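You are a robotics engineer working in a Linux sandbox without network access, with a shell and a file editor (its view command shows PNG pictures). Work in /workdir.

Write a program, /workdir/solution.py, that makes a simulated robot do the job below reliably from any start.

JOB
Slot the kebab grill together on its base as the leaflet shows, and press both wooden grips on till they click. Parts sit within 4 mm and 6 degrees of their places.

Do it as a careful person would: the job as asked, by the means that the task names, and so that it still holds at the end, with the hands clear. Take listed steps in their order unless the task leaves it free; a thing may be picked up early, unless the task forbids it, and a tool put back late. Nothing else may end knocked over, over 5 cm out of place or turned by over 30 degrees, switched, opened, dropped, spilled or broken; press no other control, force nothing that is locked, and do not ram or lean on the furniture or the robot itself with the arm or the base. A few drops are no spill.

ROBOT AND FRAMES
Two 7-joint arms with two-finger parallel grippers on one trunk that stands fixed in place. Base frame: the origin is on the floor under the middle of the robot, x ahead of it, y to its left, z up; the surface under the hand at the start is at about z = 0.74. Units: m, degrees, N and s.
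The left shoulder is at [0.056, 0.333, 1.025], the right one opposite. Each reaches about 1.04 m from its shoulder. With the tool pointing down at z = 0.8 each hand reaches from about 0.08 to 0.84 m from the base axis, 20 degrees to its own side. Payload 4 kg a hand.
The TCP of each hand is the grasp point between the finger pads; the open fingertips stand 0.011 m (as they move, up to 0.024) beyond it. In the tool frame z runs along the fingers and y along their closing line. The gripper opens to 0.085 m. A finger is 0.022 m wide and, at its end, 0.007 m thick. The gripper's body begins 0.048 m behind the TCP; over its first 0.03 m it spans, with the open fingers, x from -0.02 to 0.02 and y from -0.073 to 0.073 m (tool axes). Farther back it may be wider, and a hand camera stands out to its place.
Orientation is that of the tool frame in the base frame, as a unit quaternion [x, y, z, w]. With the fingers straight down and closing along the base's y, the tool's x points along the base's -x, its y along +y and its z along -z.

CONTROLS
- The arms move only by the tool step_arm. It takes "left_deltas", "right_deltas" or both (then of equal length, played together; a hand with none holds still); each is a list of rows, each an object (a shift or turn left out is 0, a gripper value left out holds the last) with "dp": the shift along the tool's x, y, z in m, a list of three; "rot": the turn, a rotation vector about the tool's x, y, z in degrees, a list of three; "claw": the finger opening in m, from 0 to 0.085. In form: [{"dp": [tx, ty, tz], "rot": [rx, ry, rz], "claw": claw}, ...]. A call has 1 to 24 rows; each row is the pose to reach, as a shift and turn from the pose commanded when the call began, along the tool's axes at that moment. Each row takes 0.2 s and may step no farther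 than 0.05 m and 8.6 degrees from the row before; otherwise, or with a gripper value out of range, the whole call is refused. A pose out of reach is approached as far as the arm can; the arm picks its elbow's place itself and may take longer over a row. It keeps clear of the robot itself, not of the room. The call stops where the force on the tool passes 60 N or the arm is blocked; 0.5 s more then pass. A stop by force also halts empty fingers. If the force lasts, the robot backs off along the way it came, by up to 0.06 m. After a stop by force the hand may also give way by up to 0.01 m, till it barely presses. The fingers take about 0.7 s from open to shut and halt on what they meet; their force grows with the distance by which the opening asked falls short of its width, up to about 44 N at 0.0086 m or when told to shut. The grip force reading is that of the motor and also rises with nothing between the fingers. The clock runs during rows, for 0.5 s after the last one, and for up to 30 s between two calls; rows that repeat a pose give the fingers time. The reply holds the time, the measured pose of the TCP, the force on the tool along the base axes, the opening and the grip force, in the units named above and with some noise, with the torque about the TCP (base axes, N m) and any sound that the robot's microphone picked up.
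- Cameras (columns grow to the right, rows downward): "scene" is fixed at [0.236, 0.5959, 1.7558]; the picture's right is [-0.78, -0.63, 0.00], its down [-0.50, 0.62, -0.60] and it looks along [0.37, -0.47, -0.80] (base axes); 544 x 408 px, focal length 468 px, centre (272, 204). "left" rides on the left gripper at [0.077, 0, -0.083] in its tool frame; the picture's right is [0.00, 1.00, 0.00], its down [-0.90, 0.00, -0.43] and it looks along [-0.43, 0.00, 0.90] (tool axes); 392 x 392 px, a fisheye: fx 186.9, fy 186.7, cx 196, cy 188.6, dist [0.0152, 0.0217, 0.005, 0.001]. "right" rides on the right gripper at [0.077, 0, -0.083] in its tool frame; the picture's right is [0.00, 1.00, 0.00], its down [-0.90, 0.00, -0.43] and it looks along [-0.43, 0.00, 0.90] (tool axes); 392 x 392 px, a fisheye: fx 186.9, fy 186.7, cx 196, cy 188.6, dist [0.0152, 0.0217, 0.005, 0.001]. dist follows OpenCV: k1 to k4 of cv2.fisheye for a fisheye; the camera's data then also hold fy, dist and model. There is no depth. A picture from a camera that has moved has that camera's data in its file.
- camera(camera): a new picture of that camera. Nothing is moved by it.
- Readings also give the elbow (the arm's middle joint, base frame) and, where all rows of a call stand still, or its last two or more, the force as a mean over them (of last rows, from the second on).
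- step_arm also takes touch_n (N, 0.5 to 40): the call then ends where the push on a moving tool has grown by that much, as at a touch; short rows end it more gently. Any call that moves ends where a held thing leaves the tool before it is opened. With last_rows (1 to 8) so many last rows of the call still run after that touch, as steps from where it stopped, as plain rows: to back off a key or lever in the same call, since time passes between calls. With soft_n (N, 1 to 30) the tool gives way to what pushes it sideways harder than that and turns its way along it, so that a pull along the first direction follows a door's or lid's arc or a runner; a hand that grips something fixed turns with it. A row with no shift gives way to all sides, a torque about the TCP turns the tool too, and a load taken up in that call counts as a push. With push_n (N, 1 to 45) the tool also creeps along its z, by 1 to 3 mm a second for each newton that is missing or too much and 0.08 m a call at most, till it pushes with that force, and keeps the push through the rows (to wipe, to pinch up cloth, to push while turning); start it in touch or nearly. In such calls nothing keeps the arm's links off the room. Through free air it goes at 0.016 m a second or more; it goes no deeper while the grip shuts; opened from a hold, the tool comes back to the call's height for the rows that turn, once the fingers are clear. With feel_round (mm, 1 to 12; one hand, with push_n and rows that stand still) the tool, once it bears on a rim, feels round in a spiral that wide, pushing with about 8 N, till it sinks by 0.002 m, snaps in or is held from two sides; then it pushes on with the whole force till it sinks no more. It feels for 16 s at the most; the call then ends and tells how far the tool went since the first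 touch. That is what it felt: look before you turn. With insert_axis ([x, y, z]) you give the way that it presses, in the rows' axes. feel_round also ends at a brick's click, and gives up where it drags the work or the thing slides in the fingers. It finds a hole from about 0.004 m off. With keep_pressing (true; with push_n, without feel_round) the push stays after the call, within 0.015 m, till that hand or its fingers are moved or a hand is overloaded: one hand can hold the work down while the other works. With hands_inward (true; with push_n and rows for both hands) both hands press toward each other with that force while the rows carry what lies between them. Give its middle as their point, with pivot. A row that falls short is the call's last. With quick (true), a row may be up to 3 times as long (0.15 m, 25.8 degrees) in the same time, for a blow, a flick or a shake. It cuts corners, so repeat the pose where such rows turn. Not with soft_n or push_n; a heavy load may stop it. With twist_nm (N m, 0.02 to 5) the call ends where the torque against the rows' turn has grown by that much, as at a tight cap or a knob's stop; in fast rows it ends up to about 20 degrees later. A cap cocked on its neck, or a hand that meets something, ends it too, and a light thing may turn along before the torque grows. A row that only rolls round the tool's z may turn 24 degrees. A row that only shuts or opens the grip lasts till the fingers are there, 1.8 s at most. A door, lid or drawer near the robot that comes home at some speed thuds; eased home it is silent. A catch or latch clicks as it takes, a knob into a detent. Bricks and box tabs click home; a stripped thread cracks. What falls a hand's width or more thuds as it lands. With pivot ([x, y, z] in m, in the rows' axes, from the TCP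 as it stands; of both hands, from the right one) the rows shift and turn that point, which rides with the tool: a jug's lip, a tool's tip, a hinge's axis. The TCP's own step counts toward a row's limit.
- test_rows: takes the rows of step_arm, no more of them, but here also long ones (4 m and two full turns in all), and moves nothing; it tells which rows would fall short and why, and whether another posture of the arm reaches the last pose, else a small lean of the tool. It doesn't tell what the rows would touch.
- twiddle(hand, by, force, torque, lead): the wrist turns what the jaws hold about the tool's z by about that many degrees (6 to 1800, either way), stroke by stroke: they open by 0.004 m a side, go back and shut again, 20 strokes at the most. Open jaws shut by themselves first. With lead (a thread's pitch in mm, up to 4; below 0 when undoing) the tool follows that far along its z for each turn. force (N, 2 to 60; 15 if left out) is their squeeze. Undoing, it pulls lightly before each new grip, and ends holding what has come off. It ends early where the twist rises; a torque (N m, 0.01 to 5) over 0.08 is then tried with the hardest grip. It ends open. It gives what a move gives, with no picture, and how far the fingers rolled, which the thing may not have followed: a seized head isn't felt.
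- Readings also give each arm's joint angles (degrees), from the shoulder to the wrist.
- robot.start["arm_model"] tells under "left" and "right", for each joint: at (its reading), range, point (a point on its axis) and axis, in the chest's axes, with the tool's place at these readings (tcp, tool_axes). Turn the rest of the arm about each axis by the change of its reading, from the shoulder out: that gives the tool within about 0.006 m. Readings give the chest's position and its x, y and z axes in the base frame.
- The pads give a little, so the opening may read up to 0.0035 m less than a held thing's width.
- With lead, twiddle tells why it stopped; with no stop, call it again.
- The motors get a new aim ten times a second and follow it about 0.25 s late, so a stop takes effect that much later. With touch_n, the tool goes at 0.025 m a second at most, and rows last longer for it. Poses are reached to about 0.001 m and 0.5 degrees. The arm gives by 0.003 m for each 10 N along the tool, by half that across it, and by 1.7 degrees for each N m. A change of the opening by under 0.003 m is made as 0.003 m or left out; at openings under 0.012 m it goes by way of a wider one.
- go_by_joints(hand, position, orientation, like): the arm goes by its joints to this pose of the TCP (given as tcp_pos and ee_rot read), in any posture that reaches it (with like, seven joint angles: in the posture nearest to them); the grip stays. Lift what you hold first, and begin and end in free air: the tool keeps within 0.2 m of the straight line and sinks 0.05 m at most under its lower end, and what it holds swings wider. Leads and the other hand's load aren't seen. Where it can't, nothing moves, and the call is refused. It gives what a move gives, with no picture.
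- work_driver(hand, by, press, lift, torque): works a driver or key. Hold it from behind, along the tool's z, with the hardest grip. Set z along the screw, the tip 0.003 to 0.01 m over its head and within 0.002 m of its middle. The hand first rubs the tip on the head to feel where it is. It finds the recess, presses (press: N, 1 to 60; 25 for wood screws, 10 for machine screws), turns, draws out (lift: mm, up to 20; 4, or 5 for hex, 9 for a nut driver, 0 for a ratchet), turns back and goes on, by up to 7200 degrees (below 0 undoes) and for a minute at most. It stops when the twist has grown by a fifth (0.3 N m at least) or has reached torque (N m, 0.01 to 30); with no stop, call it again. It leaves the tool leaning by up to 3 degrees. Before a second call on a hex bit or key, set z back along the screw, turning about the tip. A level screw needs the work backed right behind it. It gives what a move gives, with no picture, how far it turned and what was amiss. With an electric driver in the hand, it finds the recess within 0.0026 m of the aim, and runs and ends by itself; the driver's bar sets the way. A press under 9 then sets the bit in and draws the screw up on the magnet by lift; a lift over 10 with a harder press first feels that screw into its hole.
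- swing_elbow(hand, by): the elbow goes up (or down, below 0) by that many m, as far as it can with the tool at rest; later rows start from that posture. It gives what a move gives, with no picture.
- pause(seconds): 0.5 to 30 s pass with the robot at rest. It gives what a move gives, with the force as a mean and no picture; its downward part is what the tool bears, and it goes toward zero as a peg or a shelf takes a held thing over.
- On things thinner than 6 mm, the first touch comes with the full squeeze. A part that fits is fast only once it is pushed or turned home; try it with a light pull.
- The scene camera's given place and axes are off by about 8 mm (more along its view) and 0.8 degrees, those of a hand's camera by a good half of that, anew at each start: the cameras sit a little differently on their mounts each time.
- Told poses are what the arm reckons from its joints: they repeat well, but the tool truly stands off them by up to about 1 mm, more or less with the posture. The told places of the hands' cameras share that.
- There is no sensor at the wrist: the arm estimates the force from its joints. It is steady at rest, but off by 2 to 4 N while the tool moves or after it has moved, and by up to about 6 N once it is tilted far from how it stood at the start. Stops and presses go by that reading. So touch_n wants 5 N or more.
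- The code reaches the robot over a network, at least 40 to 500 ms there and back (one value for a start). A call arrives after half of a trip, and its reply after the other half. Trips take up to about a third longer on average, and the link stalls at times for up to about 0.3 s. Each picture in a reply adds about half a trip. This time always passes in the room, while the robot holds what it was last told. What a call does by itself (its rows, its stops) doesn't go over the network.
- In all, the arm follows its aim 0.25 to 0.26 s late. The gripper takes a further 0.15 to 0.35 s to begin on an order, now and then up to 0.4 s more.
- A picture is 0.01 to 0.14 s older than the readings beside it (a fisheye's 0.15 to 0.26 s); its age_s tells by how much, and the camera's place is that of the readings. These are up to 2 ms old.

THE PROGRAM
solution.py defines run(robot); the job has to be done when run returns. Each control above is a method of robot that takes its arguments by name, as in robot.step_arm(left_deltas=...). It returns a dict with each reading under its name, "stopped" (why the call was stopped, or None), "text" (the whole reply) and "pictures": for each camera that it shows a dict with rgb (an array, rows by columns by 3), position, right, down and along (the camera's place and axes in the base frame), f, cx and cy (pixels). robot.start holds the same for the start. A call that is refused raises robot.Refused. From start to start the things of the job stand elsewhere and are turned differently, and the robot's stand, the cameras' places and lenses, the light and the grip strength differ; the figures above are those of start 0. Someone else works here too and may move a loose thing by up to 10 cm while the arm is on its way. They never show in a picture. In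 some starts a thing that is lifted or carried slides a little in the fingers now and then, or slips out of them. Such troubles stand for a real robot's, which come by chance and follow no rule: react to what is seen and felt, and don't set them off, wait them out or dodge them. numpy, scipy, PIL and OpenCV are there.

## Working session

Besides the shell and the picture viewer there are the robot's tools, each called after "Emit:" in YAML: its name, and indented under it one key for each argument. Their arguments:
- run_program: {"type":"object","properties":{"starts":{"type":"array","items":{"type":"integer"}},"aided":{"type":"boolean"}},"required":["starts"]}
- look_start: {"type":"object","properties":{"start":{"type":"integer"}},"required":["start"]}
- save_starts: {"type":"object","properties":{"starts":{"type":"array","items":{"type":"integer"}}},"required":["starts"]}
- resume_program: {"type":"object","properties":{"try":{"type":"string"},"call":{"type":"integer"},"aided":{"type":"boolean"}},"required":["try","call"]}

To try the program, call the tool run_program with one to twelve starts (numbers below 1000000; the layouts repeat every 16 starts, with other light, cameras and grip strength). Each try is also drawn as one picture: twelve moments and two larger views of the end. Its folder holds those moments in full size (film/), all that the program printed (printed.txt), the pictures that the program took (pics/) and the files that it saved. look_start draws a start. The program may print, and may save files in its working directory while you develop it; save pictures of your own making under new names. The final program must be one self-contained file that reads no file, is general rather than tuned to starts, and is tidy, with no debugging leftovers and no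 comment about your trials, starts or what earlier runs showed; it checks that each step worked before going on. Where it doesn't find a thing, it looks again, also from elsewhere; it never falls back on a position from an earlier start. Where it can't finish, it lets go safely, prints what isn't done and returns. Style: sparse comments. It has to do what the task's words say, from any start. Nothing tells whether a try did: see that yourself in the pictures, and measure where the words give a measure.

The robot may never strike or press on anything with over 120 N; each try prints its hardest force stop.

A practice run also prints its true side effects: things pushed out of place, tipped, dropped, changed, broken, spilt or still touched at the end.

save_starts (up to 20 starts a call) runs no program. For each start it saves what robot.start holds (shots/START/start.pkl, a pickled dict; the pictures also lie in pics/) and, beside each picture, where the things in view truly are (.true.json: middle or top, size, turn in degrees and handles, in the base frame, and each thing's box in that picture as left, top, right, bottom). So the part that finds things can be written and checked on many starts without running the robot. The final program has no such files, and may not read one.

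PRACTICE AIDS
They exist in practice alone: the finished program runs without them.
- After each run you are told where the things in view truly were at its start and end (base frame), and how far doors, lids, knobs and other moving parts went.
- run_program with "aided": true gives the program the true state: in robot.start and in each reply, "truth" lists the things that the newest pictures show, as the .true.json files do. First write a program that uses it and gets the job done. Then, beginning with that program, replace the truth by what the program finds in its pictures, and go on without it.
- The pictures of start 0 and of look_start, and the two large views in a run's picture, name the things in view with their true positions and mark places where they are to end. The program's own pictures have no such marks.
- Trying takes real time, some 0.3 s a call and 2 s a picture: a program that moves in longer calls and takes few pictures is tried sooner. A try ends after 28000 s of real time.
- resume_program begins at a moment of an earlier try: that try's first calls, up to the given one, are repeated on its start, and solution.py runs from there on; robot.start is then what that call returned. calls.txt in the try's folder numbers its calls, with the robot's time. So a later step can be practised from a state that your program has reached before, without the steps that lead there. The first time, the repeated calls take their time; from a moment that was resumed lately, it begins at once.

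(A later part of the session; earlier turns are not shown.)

```bash
cd /workdir; cat src/g_hand.py
```

```text
# Taking, carrying and fitting one part

# back: whence the hand comes. felt: the fingertips go on till they touch what lies under them.
Hold = collections.namedtuple('Hold', 'cost tool width opening back felt', defaults=[Z, False])
# hover and mouths: the heights over its place at which a part is sighted, and where it can catch (mm).
# nudges: shifts to try where it catches (mm). slide: how far it may sit off in the fingers.
Handling = collections.namedtuple('Handling', 'holds hover mouths nudges slide')


def holds(x, y, z, yaw, leans, width, opening, cost=0.0, spare=2.0):
    """Tool poses that put the pads on one spot of a part, the fingertips clear of the table. Lengths in mm."""
    found = []
    for lean in leans:
        sin, cos = math.sin(math.radians(lean)), math.cos(math.radians(lean))
        height = max(z * MM, fingertip(width * MM) * cos + 0.011 * abs(sin) + spare * MM)
        tool = flat(x * MM, y * MM, 0, yaw) * Pose([-0.012 * sin, 0, height], aim(0, lean))
        found.append(Hold(cost + abs(lean) / 20, tool, width * MM, opening * MM))
    return found


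def edge_holds(xs, z, width):
    """Pinches of a plate by two edges, with the hand over its face and the fingertips past its middle."""
    leans, cants = (0, -15, 15, -30, 30), (0, -10, 10, -20, 20)
    for x, yaw, lean, cant, depth in itertools.product(xs, (0, 180), leans, cants, (2.5, 7, 13)):
        R = rv(-90 * X) @ aim(yaw, lean) @ rv(cant * X)
        deep = depth + width / 2 * abs(R[1, 1]) * math.cos(math.radians(cant))
        span = (width * math.cos(math.radians(cant)) + 3 * abs(R[1, 1])) * MM
        tool = Pose(MM * np.array([x, 0, z]), R) * Pose((deep * MM / -R[1, 2] - fingertip(span)) * Z)
        yield Hold((abs(lean) + abs(cant)) / 10 + (13 - depth) / 5, tool, span, 85 * MM, -R[:, 2], True)


def ledge_holds():
    """Pinches across or along one of an end plate's ledges, with the fingertips' low corners on its face."""
    for x, (yaw, width), turn, lean in itertools.product((-41, 41), ((0, 3), (90, 18)), (0, 180), range(-45, 46, 15)):
        R, side = rv(-90 * X) @ aim(yaw + turn, lean), math.copysign(1, -lean)
        aside = rv(-90 * X) @ aim(yaw + turn) @ X * side * 11 / (1 + (lean / 15) ** 2)
        low = MM * (np.array([x, 2, 41.5]) + aside)
        tool = Pose(low - R @ [side * 0.011, 0, fingertip(width * MM)], R)
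        yield Hold(abs(lean) / 10 + (width - 3) / 4, tool, width * MM, (width + 17) * MM, Y, True)


def face_holds(shape, *spots):
    """Pinches of a plate by its faces, at spots given by x, z and the turn from up to outward."""
    for (x, z, out), turn, yaw in itertools.product(spots, (-40, -20, 0, 20, 40), (0, 180)):
        tool = Pose(MM * np.array([x, 0, z]), rv((out + turn) * Y) @ aim(yaw))
        yield Hold(15 * norm(tool.t - shape.middle) + abs(turn) / 40, tool, 3 * MM, 24 * MM, -tool.R[:, 2])


CROSS = np.array([(1, 0), (-1, 0), (0, 1), (0, -1)])
PLATE_SLIDE = 4, 0.3, 4, 0.25, 3, 0.2
SLIDES, SWINGS = ([Pose([x * MM, 0, z * MM], rv(pitch * Y)) for x, z, pitch in lattice(*spans)] for spans in (
    (range(-12, 13, 3), range(-28, 3, 2), range(-15, 16, 3)), ((-6, 0, 6), (-12, -6, 0, 6), range(0, 360, 4))))
WIRE_SPOTS = [(x, y, abs(x) / 12 + abs(y) / 40)
              for x, y in lattice((0, -18, 18, -34, 34), (0, -26.35, 26.35, -52.7, 52.7))]
WIRE_HOLDS = [hold for x, y, cost in WIRE_SPOTS for hold in holds(x, y, 0, 0, [0], 56.2, 70, cost + 0.3, 0.7)]
DEEP_HOLDS = [hold for x, y, cost in WIRE_SPOTS for hold in holds(x, y, 0, 0, range(-30, 31, 15), 56.2, 70, cost, -7)]
HANDLING = {
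    END: Handling(holds(0, 0, 134, 0, range(0, 41, 10), 3, 28), 40, (24, 18),
                  [(1.3, 0), (-1.3, 0), (2.6, 0), (-2.6, 0)], PLATE_SLIDE),
    SIDE: Handling([hold for x in (0, -20, 20) for hold in holds(x, 0, 64, 0, range(0, 36, 7), 3, 28, abs(x) / 5)],
                   88, (74, 40, 34), [(0, 1), (0, -1), (1.5, 0), (-1.5, 0)], PLATE_SLIDE),
    COAL: Handling(holds(0, 0, 36, 0, range(0, 31, 10), 3, 30), 120, (107, 77), 2 * CROSS, (4, 0.5, 3, 0.7, 3, 0.5)),
    GRID: Handling(WIRE_HOLDS + DEEP_HOLDS, 44, (34,), 3 * CROSS, (2, 0.3, 1, 0.4, 1.5, 0.3)),
    GRIP: Handling(holds(0, 0, 27, 0, range(0, 51, 10), 22, 46), 27, (15,),
                   [(0, 0.8), (0, -0.8), (2.5, 0), (-2.5, 0)], (1, 0.3, 2, 0.5, 0.6, 0.3))}

FACE_HOLDS = {END: [*face_holds(END, (0, 140, 0), (76, 100, 45), (76, 70, 90), (76, 40, 90),
                                (70, 12, 135), (0, 32, 180))],
              SIDE: [*face_holds(SIDE, (0, 70, 0), (60, 70, 0), (100, 70, 0), (132, 68, 45), (132, 40, 90),
                                 (60, 10, 180), (0, 10, 180))]}
FLAT_HOLDS = {END: [*ledge_holds()], SIDE: [*edge_holds((-20, 20, -45, 45, -70, 70, -95, 95), 40, 80)]}


class Way:
    """One way to take a part: the arm, the part's pose in the tool and the fingers' openings."""

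    def __init__(self, cost, arm, part, tool, hold):
        self.cost, self.arm, self.part = cost, arm, part
        self.width, self.opening, self.felt = hold.width, hold.opening, hold.felt
        self.held, self.back = tool.inv() * part.pose, hold.tool.R.T @ hold.back
        depth = fingertip(hold.width) - 0.004 if hold.felt else 0.012
        self.pads = Pose(depth * Z, np.column_stack([np.cross(Y, self.back), Y, self.back]))
        self.origin = self.goal = None

    def tool(self, pose=None, off=0.0):
        return (pose or self.part.pose) * self.held.inv() * Pose(off * self.back)

    def twist(self, pose):
        """The lever with which the part's weight turns it between the pads."""
        tool = self.tool(pose)
        return np.cross(pose(self.part.shape.middle) - tool(self.pads.t), -Z) @ tool.R[:, 1]

    def lifted(self):
        """The same hold once the part has swung as far as its weight takes it."""
        way, tool = copy.copy(self), self.tool()
        braced = self.felt and self.part.shape is END
        if abs(self.twist(self.part.pose)) > (0.048 if braced else 0.028):
            while abs(twist := way.twist(tool * way.held)) > 0.012:
                way.held = way.pads * Pose(R=rv(math.copysign(2, twist) * Y)) * way.pads.inv() * way.held
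        return way

    @property
    def loaded(self):
        return self.arm.gap > max(self.width - 0.0045, 0.001)

    @property
    def gripped(self):
        return self.loaded and self.arm.gap < self.width + min(self.width - 0.001, 0.0045)


def cheapest(options):
    return min((option for option in options if option[0] < math.inf), key=lambda option: option[0], default=None)


class Hands(Bench):
    def __init__(self, robot):
        super().__init__(robot)
        self.way, self.misses, self.spot, self.setbacks = None, [], None, 0

    def ways(self, part, choice=None, obstacles=None):
        obstacles = self.besides(part) if obstacles is None else obstacles
        frame = footing(part)
        for hold, turn in itertools.product(choice or HANDLING[part.shape].holds, TURNS):
            tool = frame * turn * hold.tool
            strains = [arm.strain(tool, tool.shifted(0.025 * Z)) for arm in self.arms]
            stages = [(tool, hold.opening), (tool.shifted(0.003 * hold.felt * Z), hold.width),
                      (frame * turn * hold.tool.shifted(0.04 * hold.back), hold.opening)]
            clear = min(strains) < math.inf and min(hand_room(*stage, obstacles) for stage in stages)
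            if clear > 0.001:
                cost = hold.cost + max(0.012 / clear - 0.8, 0) + sum(tool.near(miss, 0.015, 15) for miss in self.misses)
                yield from (Way(cost + strain, arm, part, tool, hold)
                            for arm, strain in zip(self.arms, strains) if strain < math.inf)

    def fitting(self, ways, pose):
        """Cost, way and half turn that bring a part to this pose most easily."""
        options = []
        for way, turn in itertools.product(ways, TURNS):
            seat = way.tool(pose * turn)
            hover = seat.shifted(HANDLING[way.part.shape].hover * MM * Z)
            options.append((way.cost + way.arm.strain(seat, hover), way, turn))
        return cheapest(options) or (math.inf, None, None)

    def lookout(self, way):
        """A pose of the hand at which its camera has the part in clear view."""
        options = []
        for turn, lean, y in itertools.product((0, -40, 40), (0, 15, 30), (-0.11, 0.11)):
            R = aim(way.tool().yaw + turn, lean)
            aside = centre(way.part) + y * R[:, 1]
            tool = Pose(aside + R[:, 2] * (CLEAR + 0.05 - aside[2]) / R[2, 2], R)
            span = norm(way.arm.stretch(tool))
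            options.append((min(way.arm.strain(tool), 9) + (abs(turn) + lean) / 60 + 2 * abs(span - 0.5), tool))
        return cheapest(options)[1]

    def sight(self, way):
        """Looks at the part from above and from close by; gives the pose over it, unless it lies otherwise."""
        arm, part, reckoned = way.arm, way.part, way.part.pose
        self.other(arm).park()
        arm.travel(self.lookout(way), way.opening)
        views = [self.look(arm)]
        self.locate(part, views)
        if not part.pose.near(reckoned, 0.015, 10):
            return None
        reckoned, rise = part.pose, (way.held(part.shape.rim) @ way.back).max() + 0.045
        arm.travel(way.tool(off=rise))
        views.append(self.look(arm))
        there = self.track(part, views[1:]) > 0.5 and part.pose.near(reckoned, 0.008, 5)
        if there:
            self.track(part, views)
        else:
            self.misses.append(way.tool(reckoned))
            part.chain[0].renew(reckoned)
        if part.shape is GRIP and not on_end(part):
            rolled = rolled_right(views, part, self.besides(part))
            if there or rolled.score > 0.6:
                part.chain[0].renew(rolled.pose)
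        return way.tool(off=rise) if there and part.pose.near(reckoned, 0.01, 20) else None

    def take(self, way):
        self.way, arm = way, way.arm
        over = self.sight(way)
        if not over:
            return False
        tool = way.tool()
        arm.go(over, exact=True)
        arm.move(way.tool(off=-0.006 if way.felt else 0.003), step=0.005, touch_n=6 if way.felt else 9)
        if arm.pose.near(tool, 0.007, 3):
            if not way.felt:
                arm.go(tool, exact=True)
            arm.claw(max(way.width - 0.009, 0))
            if way.gripped:
                way.origin = tool
                return True
            arm.claw(way.opening)
        self.misses.append(tool)
        arm.go(over)
        return False

    def lift(self, way):
        """Draws a part clear of what it rests on; one that wedges in the rack is pulled another way."""
        start, up = way.arm.pose, footing(way.part).R[:, 2]
        swing = max(TABLE - (start * way.held)(way.part.shape.rim)[:, 2].min(), 0)
        self.loose.remove(way.part)
        for direction in (up, Z, 2 * Z - up) if up[2] > 0.85 else (Z, Z):
            if way.arm.move(start.shifted(0.025 * direction + swing * Z), step=0.008):
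                return
        raise Trouble(f'the {way.part.shape.name} is stuck')

    def carry(self, way, goal, height=None):
        arm, part = way.arm, way.part
        if part in self.loose:
            self.lift(way)
        load = np.concatenate([way.held(part.shape.rim), hand(Pose(), way.width)])
        hang = max(-(load @ tool.R[2]).min() for tool in (arm.pose, goal))
        if part.shape in FACE_HOLDS and angle(arm.pose.R[:, 2], goal.R[:, 2]) > 50:
            arm.jump(goal, CLEAR + hang)
        arm.cross(goal, height or CLEAR + max(hang, 0.04), step=0.03)
        if not way.loaded:
            raise Trouble(f'the {part.shape.name} was lost on the way')

    def release(self, way, opening):
        way.origin = None
        way.arm.claw(opening)

    def vantage(self, way, seat, hover):
        """Where the free hand sees the held part and its place side on, clear of the working arm."""
        watcher, target = self.other(way.arm), (seat * way.held)(way.part.shape.middle)
        worker = np.concatenate([way.arm.outline(tool) for tool in (seat, hover)])
        options = []
        for bearing, distance, side in itertools.product(range(0, 360, 10), (0.16, 0.2, 0.24, 0.3), (-90, 90)):
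            out = rz(bearing) @ X
            R = rv(np.cross(Z, out) * 20) @ aim(bearing + side)
            tool = Pose(at(target + distance * out + 0.04 * rz(bearing - side) @ X, CLEAR + 0.04), R)
            cost = watcher.strain(tool) + 4 * abs(np.cross(out, seat.R[:, 1])[2]) + 15 * distance + max(out[0], 0) * 4
            if cost < math.inf:
                clear = norm(watcher.outline(tool)[:, None] - worker, axis=2).min()
                options.append((cost + max(0.17 - clear, 0) * 100 if clear > 0.135 else math.inf, tool))
        if not cheapest(options):
            raise Trouble('the free hand cannot get a view of the place')
        return cheapest(options)[1]

    def aimed_place(self, shape, place):
        """Where a part has to go as the end plates really stand."""
        nominal = self.base.pose * place
        if shape is END:
            return nominal
        ends = [self.fitted[socket].pose for socket in PLACES[END]]
        height = {SIDE: 0.1, COAL: 0.11, GRID: 0.07, GRIP: 0.15}[shape] * Z
        if shape is GRIP:
            end = ends[PLACES[GRIP].index(place)]
            return flat(*end(height)[:2], nominal.t[2], end.yaw)
        a, b = (end(height) for end in ends)
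        return flat(*((a + b) / 2)[:2], self.base.pose.t[2], heading(b - a)) * place

    def watch(self, arm, *held):
        """Pictures from both hands, with the grill refitted to them."""
        views = [self.look(arm), self.look(self.other(arm))]
        views[1].tool.renew(views[1].tool.pose, (1.5, 1.5, 1.5, 0.3, 0.3, 0.3))
        self.locate(self.base, views, held)
        return views

    def inspect(self, arm):
        """The grid's wires are easily mistaken for the plates' edges, so its fit is begun from several sides."""
        def fit_from(x):
            grid.chain[1].set(x)
            self.track(self.base, views)
            return -grid.score, grid.chain[1].x

        views = self.watch(arm)
        for grid in (part for part in self.grill if part.shape is GRID):
            fit_from(cheapest([fit_from(k * np.eye(6)[0]) for k in (0, -2, 2)])[1])

    def hanging(self, way, views):
        """The held part, wherever it has slid between the pads; the first view is that of its own hand."""
        shape, tumbled, pads, tool, tries = way.part.shape, way.part.tumbled, way.pads, views[0].tool, []
        slack = (4, 1, 4, 2, 3, 1) if way.felt else HANDLING[shape].slide
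        slides = SLIDES + SWINGS * (tumbled and shape in FACE_HOLDS)
        poses = [tool.pose * pads * slid * pads.inv() * way.held for slid in slides]
        match = edge_match(views, shape, np.array([p.R for p in poses]), np.array([p.t for p in poses]), tumbled)
        for slid in [Pose()] + [slides[k] for k in np.argsort(-match)[:24:3]]:
            part = Body(shape, tool, Link(pads * slid, slack), Link(pads.inv() * way.held), tumbled=tumbled)
            refit(views, [part], self.besides())
            part.rating = part.score - 0.1 * bool(tries)
            tries.append(part)
        part = best_of(tries)
        if part.score < (0.3 if shape is GRIP else 0.5):
            raise Trouble(f'the {shape.name} hangs askew in the fingers')
        return part

    def gauge(self, way, place, turn):
        """Sees how the part sits in the fingers; gives the tool pose at which it is home."""
        arm, shape = way.arm, way.part.shape
        views = self.watch(arm, fixed(shape, arm.pose * way.held))
        part = self.hanging(way, views)
        fit(views, [part, loosen(self.base, 4, 2), *self.fitted.values()], self.loose, reaches=(4, 2.5, 2))
        way.held = views[0].tool.pose.inv() * part.pose
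        return arm.pose * views[0].tool.pose.inv() * way.tool(self.aimed_place(shape, place) * turn)

    def lower(self, way, seat):
        """Feels the part down into its place in small steps; where it catches, tries again a little aside."""
        arm, handling = way.arm, HANDLING[way.part.shape]
        nudges = [(seat * way.held).R @ at(nudge, 0) * MM for nudge in handling.nudges]
        height, aside = handling.mouths[0] + 6, np.zeros(3)
        arm.go(seat.shifted((height + 2) * MM * Z), step=0.01, exact=True)
        arm.shift(-2 * MM * Z)
        free = arm.push
        while height > 0:
            ahead = max(mouth for mouth in (*handling.mouths, 3) if mouth < height + 9)
            step = np.clip(height - ahead - 3, 2, 8)
            arm.shift(-step * MM * Z)
            height -= step
            if arm.push - free > 3.5:
                stands = (arm.pose.t[2] - seat.t[2]) / MM
                if stands <= 9 or not nudges:
                    return stands <= 9
                rise = 7 + max(stands - height, 0)
                arm.shift(rise * MM * Z)
                arm.shift(nudges[0] - aside)
                arm.shift(-2 * MM * Z)
                height, aside = height + rise - 2, nudges.pop(0)
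        return True

    def insert(self, way, place):
        """Brings the held part over its place and into it, watched by the other hand."""
        arm, watcher, up = way.arm, self.other(way.arm), HANDLING[way.part.shape].hover * MM * Z
        turn = self.fitting([way], self.base.pose * place)[2] or Pose()
        seat = way.tool(self.base.pose * place * turn)
        for _ in range(6):
            hover = seat.shifted(up)
            if not all(arm.eased(tool).near(tool, 1, 1) for tool in (seat, hover)):
                raise Trouble('the grill is out of reach')
            if way.part in self.loose or not hover.near(arm.pose, 0.025, 12):
                watcher.park()
                self.carry(way, hover)
                watcher.travel(self.vantage(way, seat, hover), 0.0)
            arm.go(hover, step=0.01, exact=True)
            seat = self.gauge(way, place, turn)
            if seat.shifted(up).near(hover, 0.006, 2):
                base = self.base.pose
                if self.lower(way, seat) and self.watch(arm) and base.near(self.base.pose, 0.008, 3):
                    return
                arm.go(raised(arm.pose, hover.t[2]), step=0.005)
        raise Trouble(f'the {way.part.shape.name} does not go in')

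    def press(self, arm, limit):
        """Pushes straight down, harder and harder, till the grip clicks."""
        start, free, arm.heard = arm.pose, arm.push, ''
        for _ in range(30):
            if 'snap' in arm.heard or arm.push - free > limit or arm.pose.t[2] < start.t[2] - 0.012:
                break
            arm.shift(at(0.5 * (start.t - arm.pose.t), -0.002))
        arm.shift(max(arm.push - free, 0) * 0.0004 * Z)
        return 'snap' in arm.heard

    def install(self, way, place):
        arm, shape = way.arm, way.part.shape
        self.insert(way, place)
        if shape is GRIP and self.press(arm, 30):
            self.clicked.add(place)
        self.release(way, way.width + 0.014)
        arm.go(raised(arm.pose, CLEAR + 0.04), step=0.02, exact=True)
        self.enter(shape, place)
        self.inspect(arm)
        if not self.confirm(place, 0.6 if shape is GRID else 0.4):
            raise Trouble(f'the {shape.name} does not sit right')
        self.other(arm).park()

    def click(self, place):
        """Presses a grip home with shut fingers."""
        top = self.fitted[place].pose(0.026 * Z)
        options = []
        for arm, head, lean in itertools.product(self.arms, range(0, 360, 15), (0, 15, 30, 45)):
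            R = aim(head, lean)
            tool = Pose(top - R @ [-0.011 * (lean > 0), 0, fingertip(0)], R)
            options.append((min(arm.strain(tool, tool.shifted(0.02 * Z)), 99) + lean / 10, arm, tool))
        _, arm, tool = cheapest(options)
        self.other(arm).park()
        arm.travel(tool.shifted(0.03 * Z), 0.0)
        arm.sink(tool)
        clicked = self.press(arm, 48)
        arm.go(tool.shifted(0.04 * Z))
        if not clicked:
            raise Trouble('a grip did not click')
        self.clicked.add(place)

    def let_go(self):
        """Puts back what is still held and parks both hands."""
        way, self.way = self.way, None
        if way:
            with contextlib.suppress(Trouble, self.robot.Refused):
                self.other(way.arm).park()
                if way.origin and way.loaded:
                    self.misses.append(way.origin)
                    self.carry(way, way.origin.shifted(0.05 * Z))
                    way.arm.go(way.origin.shifted(0.02 * Z), step=0.008)
                    way.arm.sink(way.origin)
            self.spot = centre(way.part) if way.part in self.loose else way.arm.pose.t
            self.doubtful.append(way.part)
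            if way.origin and way.loaded:
                self.release(way, way.opening)
        for arm in self.arms:
            with contextlib.suppress(Trouble, self.robot.Refused):
                arm.park()
```

```bash
cd /workdir; cat src/e_arm.py; cat src/f_bench.py
```

```text
# Arms

UPPER_ARM, FOREARM, WRIST = 0.4208, 0.3143, 0.3095
NEAREST, FARTHEST = 0.31, 0.724
CLEAR = 0.93


class Trouble(Exception):
    """A step that did not go as it should."""


def aim(head, lean=0.0):
    """Tool axes: fingers down, the camera toward head and raised by lean."""
    return rz(head) @ rv(-lean * Y) @ np.diag([1.0, -1, -1])


def raised(pose, height):
    return Pose(at(pose.t, max(pose.t[2], height)), pose.R)


def swing_and_twist(R):
    axis = np.cross(-Z, R[:, 2])
    swing = axis / (norm(axis) + 1e-12) * angle(-Z, R[:, 2])
    return swing, heading((rv(-swing) @ R)[:, 0])


def corner(a, b, opposite):
    return math.degrees(math.acos(np.clip((a * a + b * b - opposite ** 2) / (2 * a * b), -1, 1)))


class Arm:
    def __init__(self, robot, readings, name):
        self.robot, self.readings, self.name = robot, readings, name
        self.shoulder = readings['chest position'] + at(readings['arm_model'][name]['point'][0], 0)
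        self.side = np.sign(self.shoulder[1])
        self.home = Pose([0.28, 0.52 * self.side, 1.08], aim(30 * self.side))
        self.bound = math.inf  # how far out to its own side the wrist may go
        self.mount = Link(CAMERA, (4, 4, 5, 0.5, 0.5, 0.5))
        self.heard = ''

    def read(self, key):
        return np.array(self.readings[f'{self.name}_{key}'])

    @property
    def pose(self):
        return Pose(self.read('tcp_pos'), Rotation.from_quat(self.read('ee_rot')).as_matrix())

    @property
    def gap(self):
        return float(self.read('finger_gap'))

    @property
    def push(self):
        return self.read('ft_force')[2]

    def stretch(self, tool):
        return tool.t - WRIST * tool.R[:, 2] - self.shoulder

    def posture(self, tool):
        """Joint angles for this pose with the elbow straight up."""
        w = self.stretch(tool)
        shoulder, elbow = angle(w, Z) - corner(UPPER_ARM, norm(w), FOREARM), 180 - corner(UPPER_ARM, FOREARM, norm(w))
        R = (rz(heading(w)) @ rv((shoulder + elbow) * Y)).T @ tool.R @ rz(180)
        roll = heading(R[:, 2])
        if abs(roll) > 90 + angle(R[:, 2], Z) / 2:
            roll = wrap(roll, 180)
        R = rz(-roll) @ R
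        pitch = math.degrees(math.atan2(R[0, 2], R[2, 2]))
        turn = heading((rv(-pitch * Y) @ R)[:, 0])
        return np.array([-self.side * heading(w), shoulder, 0, elbow, self.side * roll, pitch, self.side * turn])

    def strain(self, *tools):
        """How hard the worst of these poses is to reach."""
        worst = 0.0
        for tool in tools:
            w = self.stretch(tool)
            span, across = norm(w), -self.side * tool.t[1]
            if not NEAREST < span < FARTHEST or across > 0.3 or self.side * (self.shoulder + w)[1] > self.bound:
                return math.inf
            roll, pitch, turn = abs(self.posture(tool)[4:])
            if pitch > 108 or turn > 160:
                return math.inf
            excess = np.array([span - 0.69, roll - 100, 15 - pitch, turn - 120, across - 0.1]) / [0.01, 10, 15, 20, 0.1]
            worst = max(worst, excess.clip(0).sum())
        return worst

    def elbow(self, tool):
        return self.shoulder + rz(heading(self.stretch(tool))) @ rv(self.posture(tool)[1] * Y) @ Z * UPPER_ARM

    def outline(self, tool):
        """Points along the middle of the hand, its camera and the forearm."""
        return np.concatenate([tool(lattice([0], [0], np.linspace(0, -WRIST, 9))), [tool(CAMERA.t)],
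                               np.linspace(tool(-WRIST * Z), self.elbow(tool), 8)])

    def eased(self, tool):
        """The pose, tilted about the TCP as far as the arm needs to reach it."""
        out = tool.t - self.shoulder
        span, bend = norm(self.stretch(tool)), angle(out, tool.R[:, 2])
        if NEAREST <= span <= FARTHEST:
            return tool
        axis = np.cross(out, tool.R[:, 2])
        wanted = corner(norm(out), WRIST, np.clip(span, NEAREST, FARTHEST))
        return Pose(tool.t, rv(axis / norm(axis) * (wanted - bend)) @ tool.R)

    def call(self, control, **arguments):
        reply = getattr(self.robot, control)(**arguments)
        self.readings.update(reply)
        self.heard += ' '.join(line for line in reply['text'].splitlines() if 'heard' in line)
        if 'left the tool' in reply['text']:
            raise Trouble('the part slipped out of the fingers')
        return reply['stopped']

    def path(self, start, goal, step):
        (swing0, twist0), (swing1, twist1) = swing_and_twist(start.R), swing_and_twist(goal.R)
        turn = wrap(twist1 - twist0)
        a, b = self.posture(self.eased(start)), self.posture(self.eased(goal))
        if abs(turn) > 10:
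            wanted = self.side * (a[6] - b[6] + a[0] - b[0])
            turn += 360 * round((wanted - turn) / 360)
        n = math.ceil(max(norm(goal.t - start.t) / step, (abs(turn) + norm(swing1 - swing0)) / 6.5, 1e-9))
        return [Pose(start.t + (goal.t - start.t) * k, rv(swing0 + (swing1 - swing0) * k) @ aim(twist0 + turn * k))
                for k in np.arange(1, n + 1) / n]

    def step(self, start, poses, claw=None, **options):
        rows = [{'dp': d.t.tolist(), 'rot': rotvec(d.R).tolist()} for d in (start.inv() * pose for pose in poses)]
        if claw is not None:
            rows[0]['claw'] = claw
        return self.call('step_arm', **{f'{self.name}_deltas': rows}, **options)

    def follow(self, poses, **options):
        """Runs through the poses; tells whether the last one was reached."""
        start = self.pose
        for k in range(0, len(poses), 24):
            stopped, start = self.step(start, poses[k:k + 24], **options), poses[k:k + 24][-1]
            if not stopped and not start.near(self.pose, 0.015, 5) and start.near(self.pose, 0.04, 8):
                stopped = self.step(self.pose, [start, start], **options)  # the arm had given way to a load
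            if stopped or not start.near(self.pose, 0.015, 5):
                return False
        return True

    def move(self, *goals, step=0.04, **options):
        poses = [self.pose]
        for goal in goals:
            poses += self.path(poses[-1], goal, step)
        return self.follow([self.eased(p) for p in poses[1:] + poses[-1:]], **options)

    def go(self, *goals, exact=False, **options):
        if not self.move(*goals, **options):
            raise Trouble(f'the {self.name} arm was held up: {self.readings["stopped"]}')
        for _ in range(3 * exact):
            if self.eased(goals[-1]).near(self.pose, 0.0005, 0.25):
                break
            self.go(goals[-1])

    def cross(self, goal, height, exact=False, **options):
        """Up to this height, across and down to the goal."""
        if not self.pose.near(goal, 0.012, 10, level=True):
            over = raised(goal, height)
            if not self.move(raised(self.pose, height), over, **options):
                if self.readings['stopped']:
                    raise Trouble(f'the {self.name} arm met something on its way')
                self.jump(goal, height)
                self.go(over, **options)
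            self.raise_elbow()
        self.go(goal, exact=exact, **options)

    def raise_elbow(self):
        """An elbow that has wandered down sticks out to the side, where it may meet the room."""
        sag = self.elbow(self.pose)[2] - self.read('elbow')[2]
        if sag > 0.06:
            with contextlib.suppress(self.robot.Refused):
                self.call('swing_elbow', hand=self.name, by=float(sag))

    def leap(self, goal, splits=2):
        """Goes by the joints into the posture that all moves reckon with; in halves, if the tool would swing wide."""
        try:
            self.call('go_by_joints', hand=self.name, position=goal.t.tolist(), like=self.posture(goal).tolist(),
                      orientation=Rotation.from_matrix(goal.R).as_quat().tolist())
        except self.robot.Refused:
            if splits:
                poses = self.path(self.pose, goal, 0.02)
                self.leap(self.eased(poses[len(poses) // 2]), splits - 1)
                self.leap(goal, splits - 1)

    def jump(self, goal, height=CLEAR):
        """Rises and leaps to over the goal."""
        height = max(height, CLEAR + 0.04) + 0.06  # the tool sags on the way
        if not self.move(raised(self.pose, height)) and self.pose.t[2] < height - 0.06:
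            self.move(Pose(at(self.pose.t, height), aim(swing_and_twist(self.pose.R)[1])))
        self.leap(self.eased(raised(goal, height)))

    def travel(self, goal, claw=None):
        """Takes the empty hand to the goal, over everything that stands on the table."""
        askew = abs(self.read('joint angles') - self.posture(self.eased(self.pose))).max() > 70
        if askew or not self.pose.near(goal, 0.2, 45, level=True):
            self.jump(goal)
        self.cross(goal, CLEAR + 0.04, claw=claw, exact=True)

    def park(self):
        if not self.pose.near(self.home, 0.01, 5):
            self.jump(self.home)
            self.cross(self.home, CLEAR + 0.04)

    def shift(self, d):
        self.go(self.pose.shifted(d), step=0.004)

    def sink(self, goal):
        """Down to the goal in small steps, or till something bears the hand."""
        self.shift(-2 * MM * Z)
        free = self.push
        for height in np.arange(goal.t[2], self.pose.t[2] - MM, 3 * MM)[::-1]:
            self.go(raised(goal, height))
            if self.push - free > 3.5:
                break

    def claw(self, opening):
        self.call('step_arm', **{f'{self.name}_deltas': [{'claw': opening}]})
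# What is where

AREA = (0.26, 0.92), (-0.6, 0.6)
STATIONS = (0.56, 0.27, 1.08, 0, 20), (0.5, 0.22, 1.0, 100, 5), (0.45, 0.06, 1.0, 10, 25), (0.62, 0.18, 1.0, -130, 0)
RESTS = {BASE: [resting(BASE, floor=6.5)], COAL: [resting(COAL)], SIDE: [resting(SIDE, floor=12)],
         END: [resting(END, floor=12)], GRIP: [resting(GRIP, 90)], GRID: [resting(GRID)]}
# The heights in mm at which a fallen part may come to rest.
FLOORS = {END: (0, 14, 28, 42, 90), SIDE: (0, 14, 28, 42, 52, 90), COAL: (0, 14, 28, 55, 80, 105, 130),
          GRID: range(0, 150, 12), GRIP: (0, 6, 14, 26, 40, 58, 122, 135, 148)}
# How far a fitted part can be off its place: mm along and degrees about its own axes.
PLAY = {END: (0.8, 0.4, 0.2, 1.5, 0.1, 0.2), SIDE: (0.6, 0.5, 0.3, 0.5, 0.15, 0.3), COAL: (1.5, 2, 0.4, 0.5, 0.5, 1),
        GRID: (3, 3, 0.5, 0.5, 0.5, 1.5), GRIP: (1, 1.5, 1, 1, 1, 0.5)}
BRACED = 0.5, 0.2, 0.2, 0.2, 0.1, 0.2
TURNS = Pose(), HALF_TURN


def fixed(shape, pose):
    return Body(shape, Link(pose))


def centre(body):
    return body.pose(body.shape.middle)


def around(point, distance):
    return [(k - distance, k + distance) for k in point[:2]]


def hand(tool, gap):
    return tool(np.concatenate(hand_points(round(gap, 3))))


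def hand_room(tool, gap, bodies):
    points = hand(tool, gap)
    return room(points, bodies) if points[:, 2].min() > TABLE - 0.003 else 0.0


def footing(part):
    """The frame in which a part's holds are given; for a grip, that of the face on which it lies."""
    if part.shape is not GRIP:
        return part.pose
    turns = 0 * X, 90 * X, 180 * X, -90 * X, 90 * Y, -90 * Y
    R = max((part.pose.R @ rv(turn) for turn in turns), key=lambda R: R[2, 2])
    if not part.tumbled:
        return flat(*centre(part)[:2], TABLE, heading(R[:, 0]))
    return Pose(centre(part) + R[:, 2] * ((part.pose(GRIP.rim) - centre(part)) @ R[:, 2]).min(), R)


def on_end(grip):
    return abs(footing(grip).R[:, 2] @ grip.pose.R[:, 0]) > 0.7


def darkness(views, pose, line, across):
    """The evidence, for or against, of a dark line on a grip in the views that face it."""
    total = 0.0
    for view in views:
        sight = pose.inv()(view.pose.t) - line.mean(0)
        facing = np.cross(X, across) @ sight / norm(sight)
        uv = view.project(pose(line + np.arange(-3.5, 3.6, 0.5)[:, None, None] * MM * across))
        if facing > 0.3 and view.shows(uv).all():
            light = np.median(np.log(sample(view.image, uv).sum(2) + 0.05), 1)
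            dip = (np.minimum(light[:5], light[10:]) - light[5:10]).max()
            total += (min(dip, 0.3) - 0.08) * min(1, 0.15 * facing / norm(sight)) ** 2
    return total


def rolled_right(views, grip, others):
    """Of the four ways a grip can rest on a long face, the one that shows its seam and slot where they are."""
    x = np.arange(-22, 23, 4) * MM
    lines = [(lattice(x, [0.011], [0.016]), -Z), (lattice(x, [-0.011], [0.016]), Z), (lattice(x, [0], [0]), -Y)]
    bodies = []
    for roll in (0, 90, 180, 270):
        pose = footing(grip) * resting(GRIP, roll).shifted(-TABLE * Z)
        body = loosen(Body(GRIP, Link(pose), tumbled=grip.tumbled), 3, 2)
        refit(views, [body], others)
        body.rating = (0.3 * body.score + sum(darkness(views, body.pose, *line) for line in lines)
                       + 0.03 * grip.pose.near(pose, 0.01, 20))
        bodies.append(body)
    return best_of(bodies)


def right_way_up(views, plate):
    """A side plate's outline is much the same upside down; its row of holes tells which it is."""
    def holed(pose):
        total = 0.0
        for view in views:
            uv = view.project(pose(VENTS + np.array([0, -0.012, 0.012])[:, None, None] * X))
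            hole, *metal = sample(view.image, uv)
            total += norm(hole - metal, axis=2).min(0).clip(0, 0.2) @ view.shows(uv).all(0)
        return total

    plate.chain[0].renew(max(plate.pose, plate.pose * Pose(SIDE.hi[2] * Z, rv(180 * X)), key=holed))


class Bench:
    """The two arms and what their cameras know of the table."""

    def __init__(self, robot):
        readings = dict(robot.start)
        self.robot = robot
        self.arms = [Arm(robot, readings, name) for name in ('left', 'right')]
        self.base, self.fitted, self.loose, self.clicked = None, {}, [], set()
        self.furniture, self.doubtful, self.ground = [], [], None

    def other(self, arm):
        return self.arms[arm is self.arms[0]]

    @property
    def grill(self):
        return [self.base, *self.fitted.values()]

    @property
    def unclicked(self):
        return [place for place in PLACES[GRIP] if place in self.fitted and place not in self.clicked]

    @property
    def astray(self):
        """The grid merely lies on the plates, and a knock can shift it."""
        return [place for place in PLACES[GRID] if place in self.fitted and norm(self.offset(place)) > 0.003]

    def offset(self, place):
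        part = self.fitted[place]
        return centre(part) - (self.base.pose * place)(part.shape.middle)

    def besides(self, *bodies):
        return [body for body in (*self.grill, *self.loose, *self.furniture) if body and body not in bodies]

    def vacant(self, shape):
        return [place for place in PLACES[shape] if place not in self.fitted]

    def lying(self, shape):
        return [part for part in self.loose if part.shape is shape]

    def enter(self, shape, place):
        self.fitted[place] = Body(shape, self.base.chain[0], Link(place, PLAY[shape]))
        for socket in PLACES[END] * (shape is SIDE):
            self.fitted[socket].chain[1].renew(socket, BRACED)
        return self.fitted[place]

    def look(self, arm):
        picture = self.robot.camera(camera=arm.name)['pictures'][arm.name]
        return View(picture, arm.mount, [(a.pose, a.gap) for a in (arm, self.other(arm))])

    def tour(self, number):
        """Pictures of the whole table, each time from other spots."""
        views, aside = [], 0.06 * (number > 0) * rz(140 * number) @ X
        for arm in self.arms:
            self.other(arm).park()
            for x, y, z, head, lean in STATIONS:
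                arm.travel(Pose(aside + [x, y * arm.side, z], aim(head * arm.side, lean)), claw=0.0)
                views.append(self.look(arm))
        self.arms[-1].park()
        return views

    def find(self, shape, views):
        part = search(views, shape, RESTS[shape], AREA, self.besides())
        return part if part and part.rating > 0.55 else None

    def find_fallen(self, shape, views, region):
        part = self.find(shape, views)
        if part and part.rating > 0.8:
            return part
        rests = tumbles(shape, 30 if shape is GRIP else 12, FLOORS[shape])
        region = np.clip(region, self.ground.min(0).T - [[0.04], [0.1]], self.ground.max(0).T + 0.2)
        fallen = search(views, shape, rests, region, self.besides(), tumbled=True)
        if fallen and shape is SIDE:
            right_way_up(views, fallen)
        return fallen if fallen and fallen.rating > (part.rating + 0.08 if part else 0.68) else part

    def gather(self, views, *shapes):
        for shape in shapes:
            part = self.find(shape, views)
            if not part:
                raise Trouble(f'the {shape.name} is not to be seen')
            self.loose.append(part)

    def survey(self, views):
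        """Finds the base and all parts as they are laid out, and corrects the cameras' mounts."""
        self.base, self.loose, self.furniture = None, [], []
        self.base = self.find(BASE, views)
        if not self.base:
            raise Trouble('the base is not to be seen')
        fit(views, [self.base], reaches=(10, 7, 5, 3, 2))
        self.gather(views, SIDE, SIDE, END, END)
        middle = np.mean([centre(plate) for plate in self.loose], 0)
        self.furniture = [fixed(RACK, flat(*middle[:2], TABLE, self.loose[0].pose.yaw))]
        self.gather(views, GRID, COAL, GRIP, GRIP)
        for _ in range(2):
            fit(views, [self.base, *self.loose], reaches=(10, 7, 5, 4, 3, 2))
        corners = np.concatenate([body.pose(body.shape.rim) for body in self.besides()])
        self.ground = cv2.convexHull(corners[:, :2].astype(np.float32))
        for arm in self.arms:
            arm.mount.renew(arm.mount.pose)
            arm.bound = (arm.side * corners[:, 1]).max() + 0.15

    def review(self, views, region):
        """Keeps the parts that are still where they were and searches for the others."""
        self.locate(self.base, views)
        self.fitted = {place: part for place, part in self.fitted.items() if part.score > 0.3 or part.seen < 40}
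        self.loose = [part for part in self.loose if part not in self.doubtful and self.track(part, views) > 0.55]
        for shape in PLACES:
            for place in self.vacant(shape):
                if len(self.vacant(shape)) > len(self.lying(shape)):
                    self.enter(shape, place)
                    self.track(self.base, views)
                    self.confirm(place, 0.5)
            for _ in range(len(self.vacant(shape)) - len(self.lying(shape))):
                part = self.find_fallen(shape, views, region)
                if not part:
                    break
                self.loose.append(part)
                self.doubtful.append(part)

    def confirm(self, place, score):
        """A part counts as fitted only if it has been seen to sit in its place."""
        part = self.fitted[place]
        if part.score < score or norm(self.offset(place)) > 0.004 or not part.pose.near(self.base.pose * place, 1, 6):
            del self.fitted[place]
        return place in self.fitted

    def track(self, part, views, held=()):
        """Refits a part, or the whole grill, near its known pose and tells how well it matches there."""
        loosen(part, 4, 2)
        bodies = self.grill if part is self.base else [part]
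        refit(views, bodies, [*self.besides(*bodies), *held])
        return sum(body.matched for body in bodies) / (sum(body.seen for body in bodies) + 4)

    def whereabouts(self, part, views, held):
        """Poses to which a part may have been moved. A half-built grill shows best by its side plates."""
        grill = self.grill if part is self.base else [part]
        others, region = [*self.besides(*grill), *held], around(centre(part), 0.18)
        sides = [place for place in PLACES[SIDE] if self.fitted.get(place) in grill]
        shape, rests = (SIDE, [resting(SIDE, floor=52)]) if sides else (part.shape, RESTS[part.shape])
        found = search(views, shape, rests, region, others)
        if not found or found.rating < (0.55 if len(grill) == 1 else 0):
            return []
        turn = HALF_TURN if part is self.base and found.pose.R[:, 0] @ part.pose.R[:, 0] < 0 else Pose()
        pose = found.pose * turn
        return [flat(*(pose * place.inv()).t[:2], TABLE, pose.yaw) for place in sides] or [pose]

    def locate(self, part, views, held=()):
        """Corrects a part's pose; if it has been moved, finds it round about."""
        def moved_to(pose, tumbled):
            part.chain[0].renew(pose)
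            part.tumbled = tumbled
            for link, x in plays.items():
                link.set(x)
            return self.track(part, views, held)

        plays = {body.chain[1]: body.chain[1].x for body in self.fitted.values()}
        options = [(self.track(part, views, held), part.pose, part.tumbled)]
        if options[0][0] < 0.88:
            for pose in self.whereabouts(part, views, held):
                options.append((moved_to(pose, False) - 0.08, part.pose, False))
            if max(moved_to(*max(options, key=lambda option: option[0])[1:]), part.score) < 0.45:
                raise Trouble(f'the {part.shape.name} is not where it was')
```

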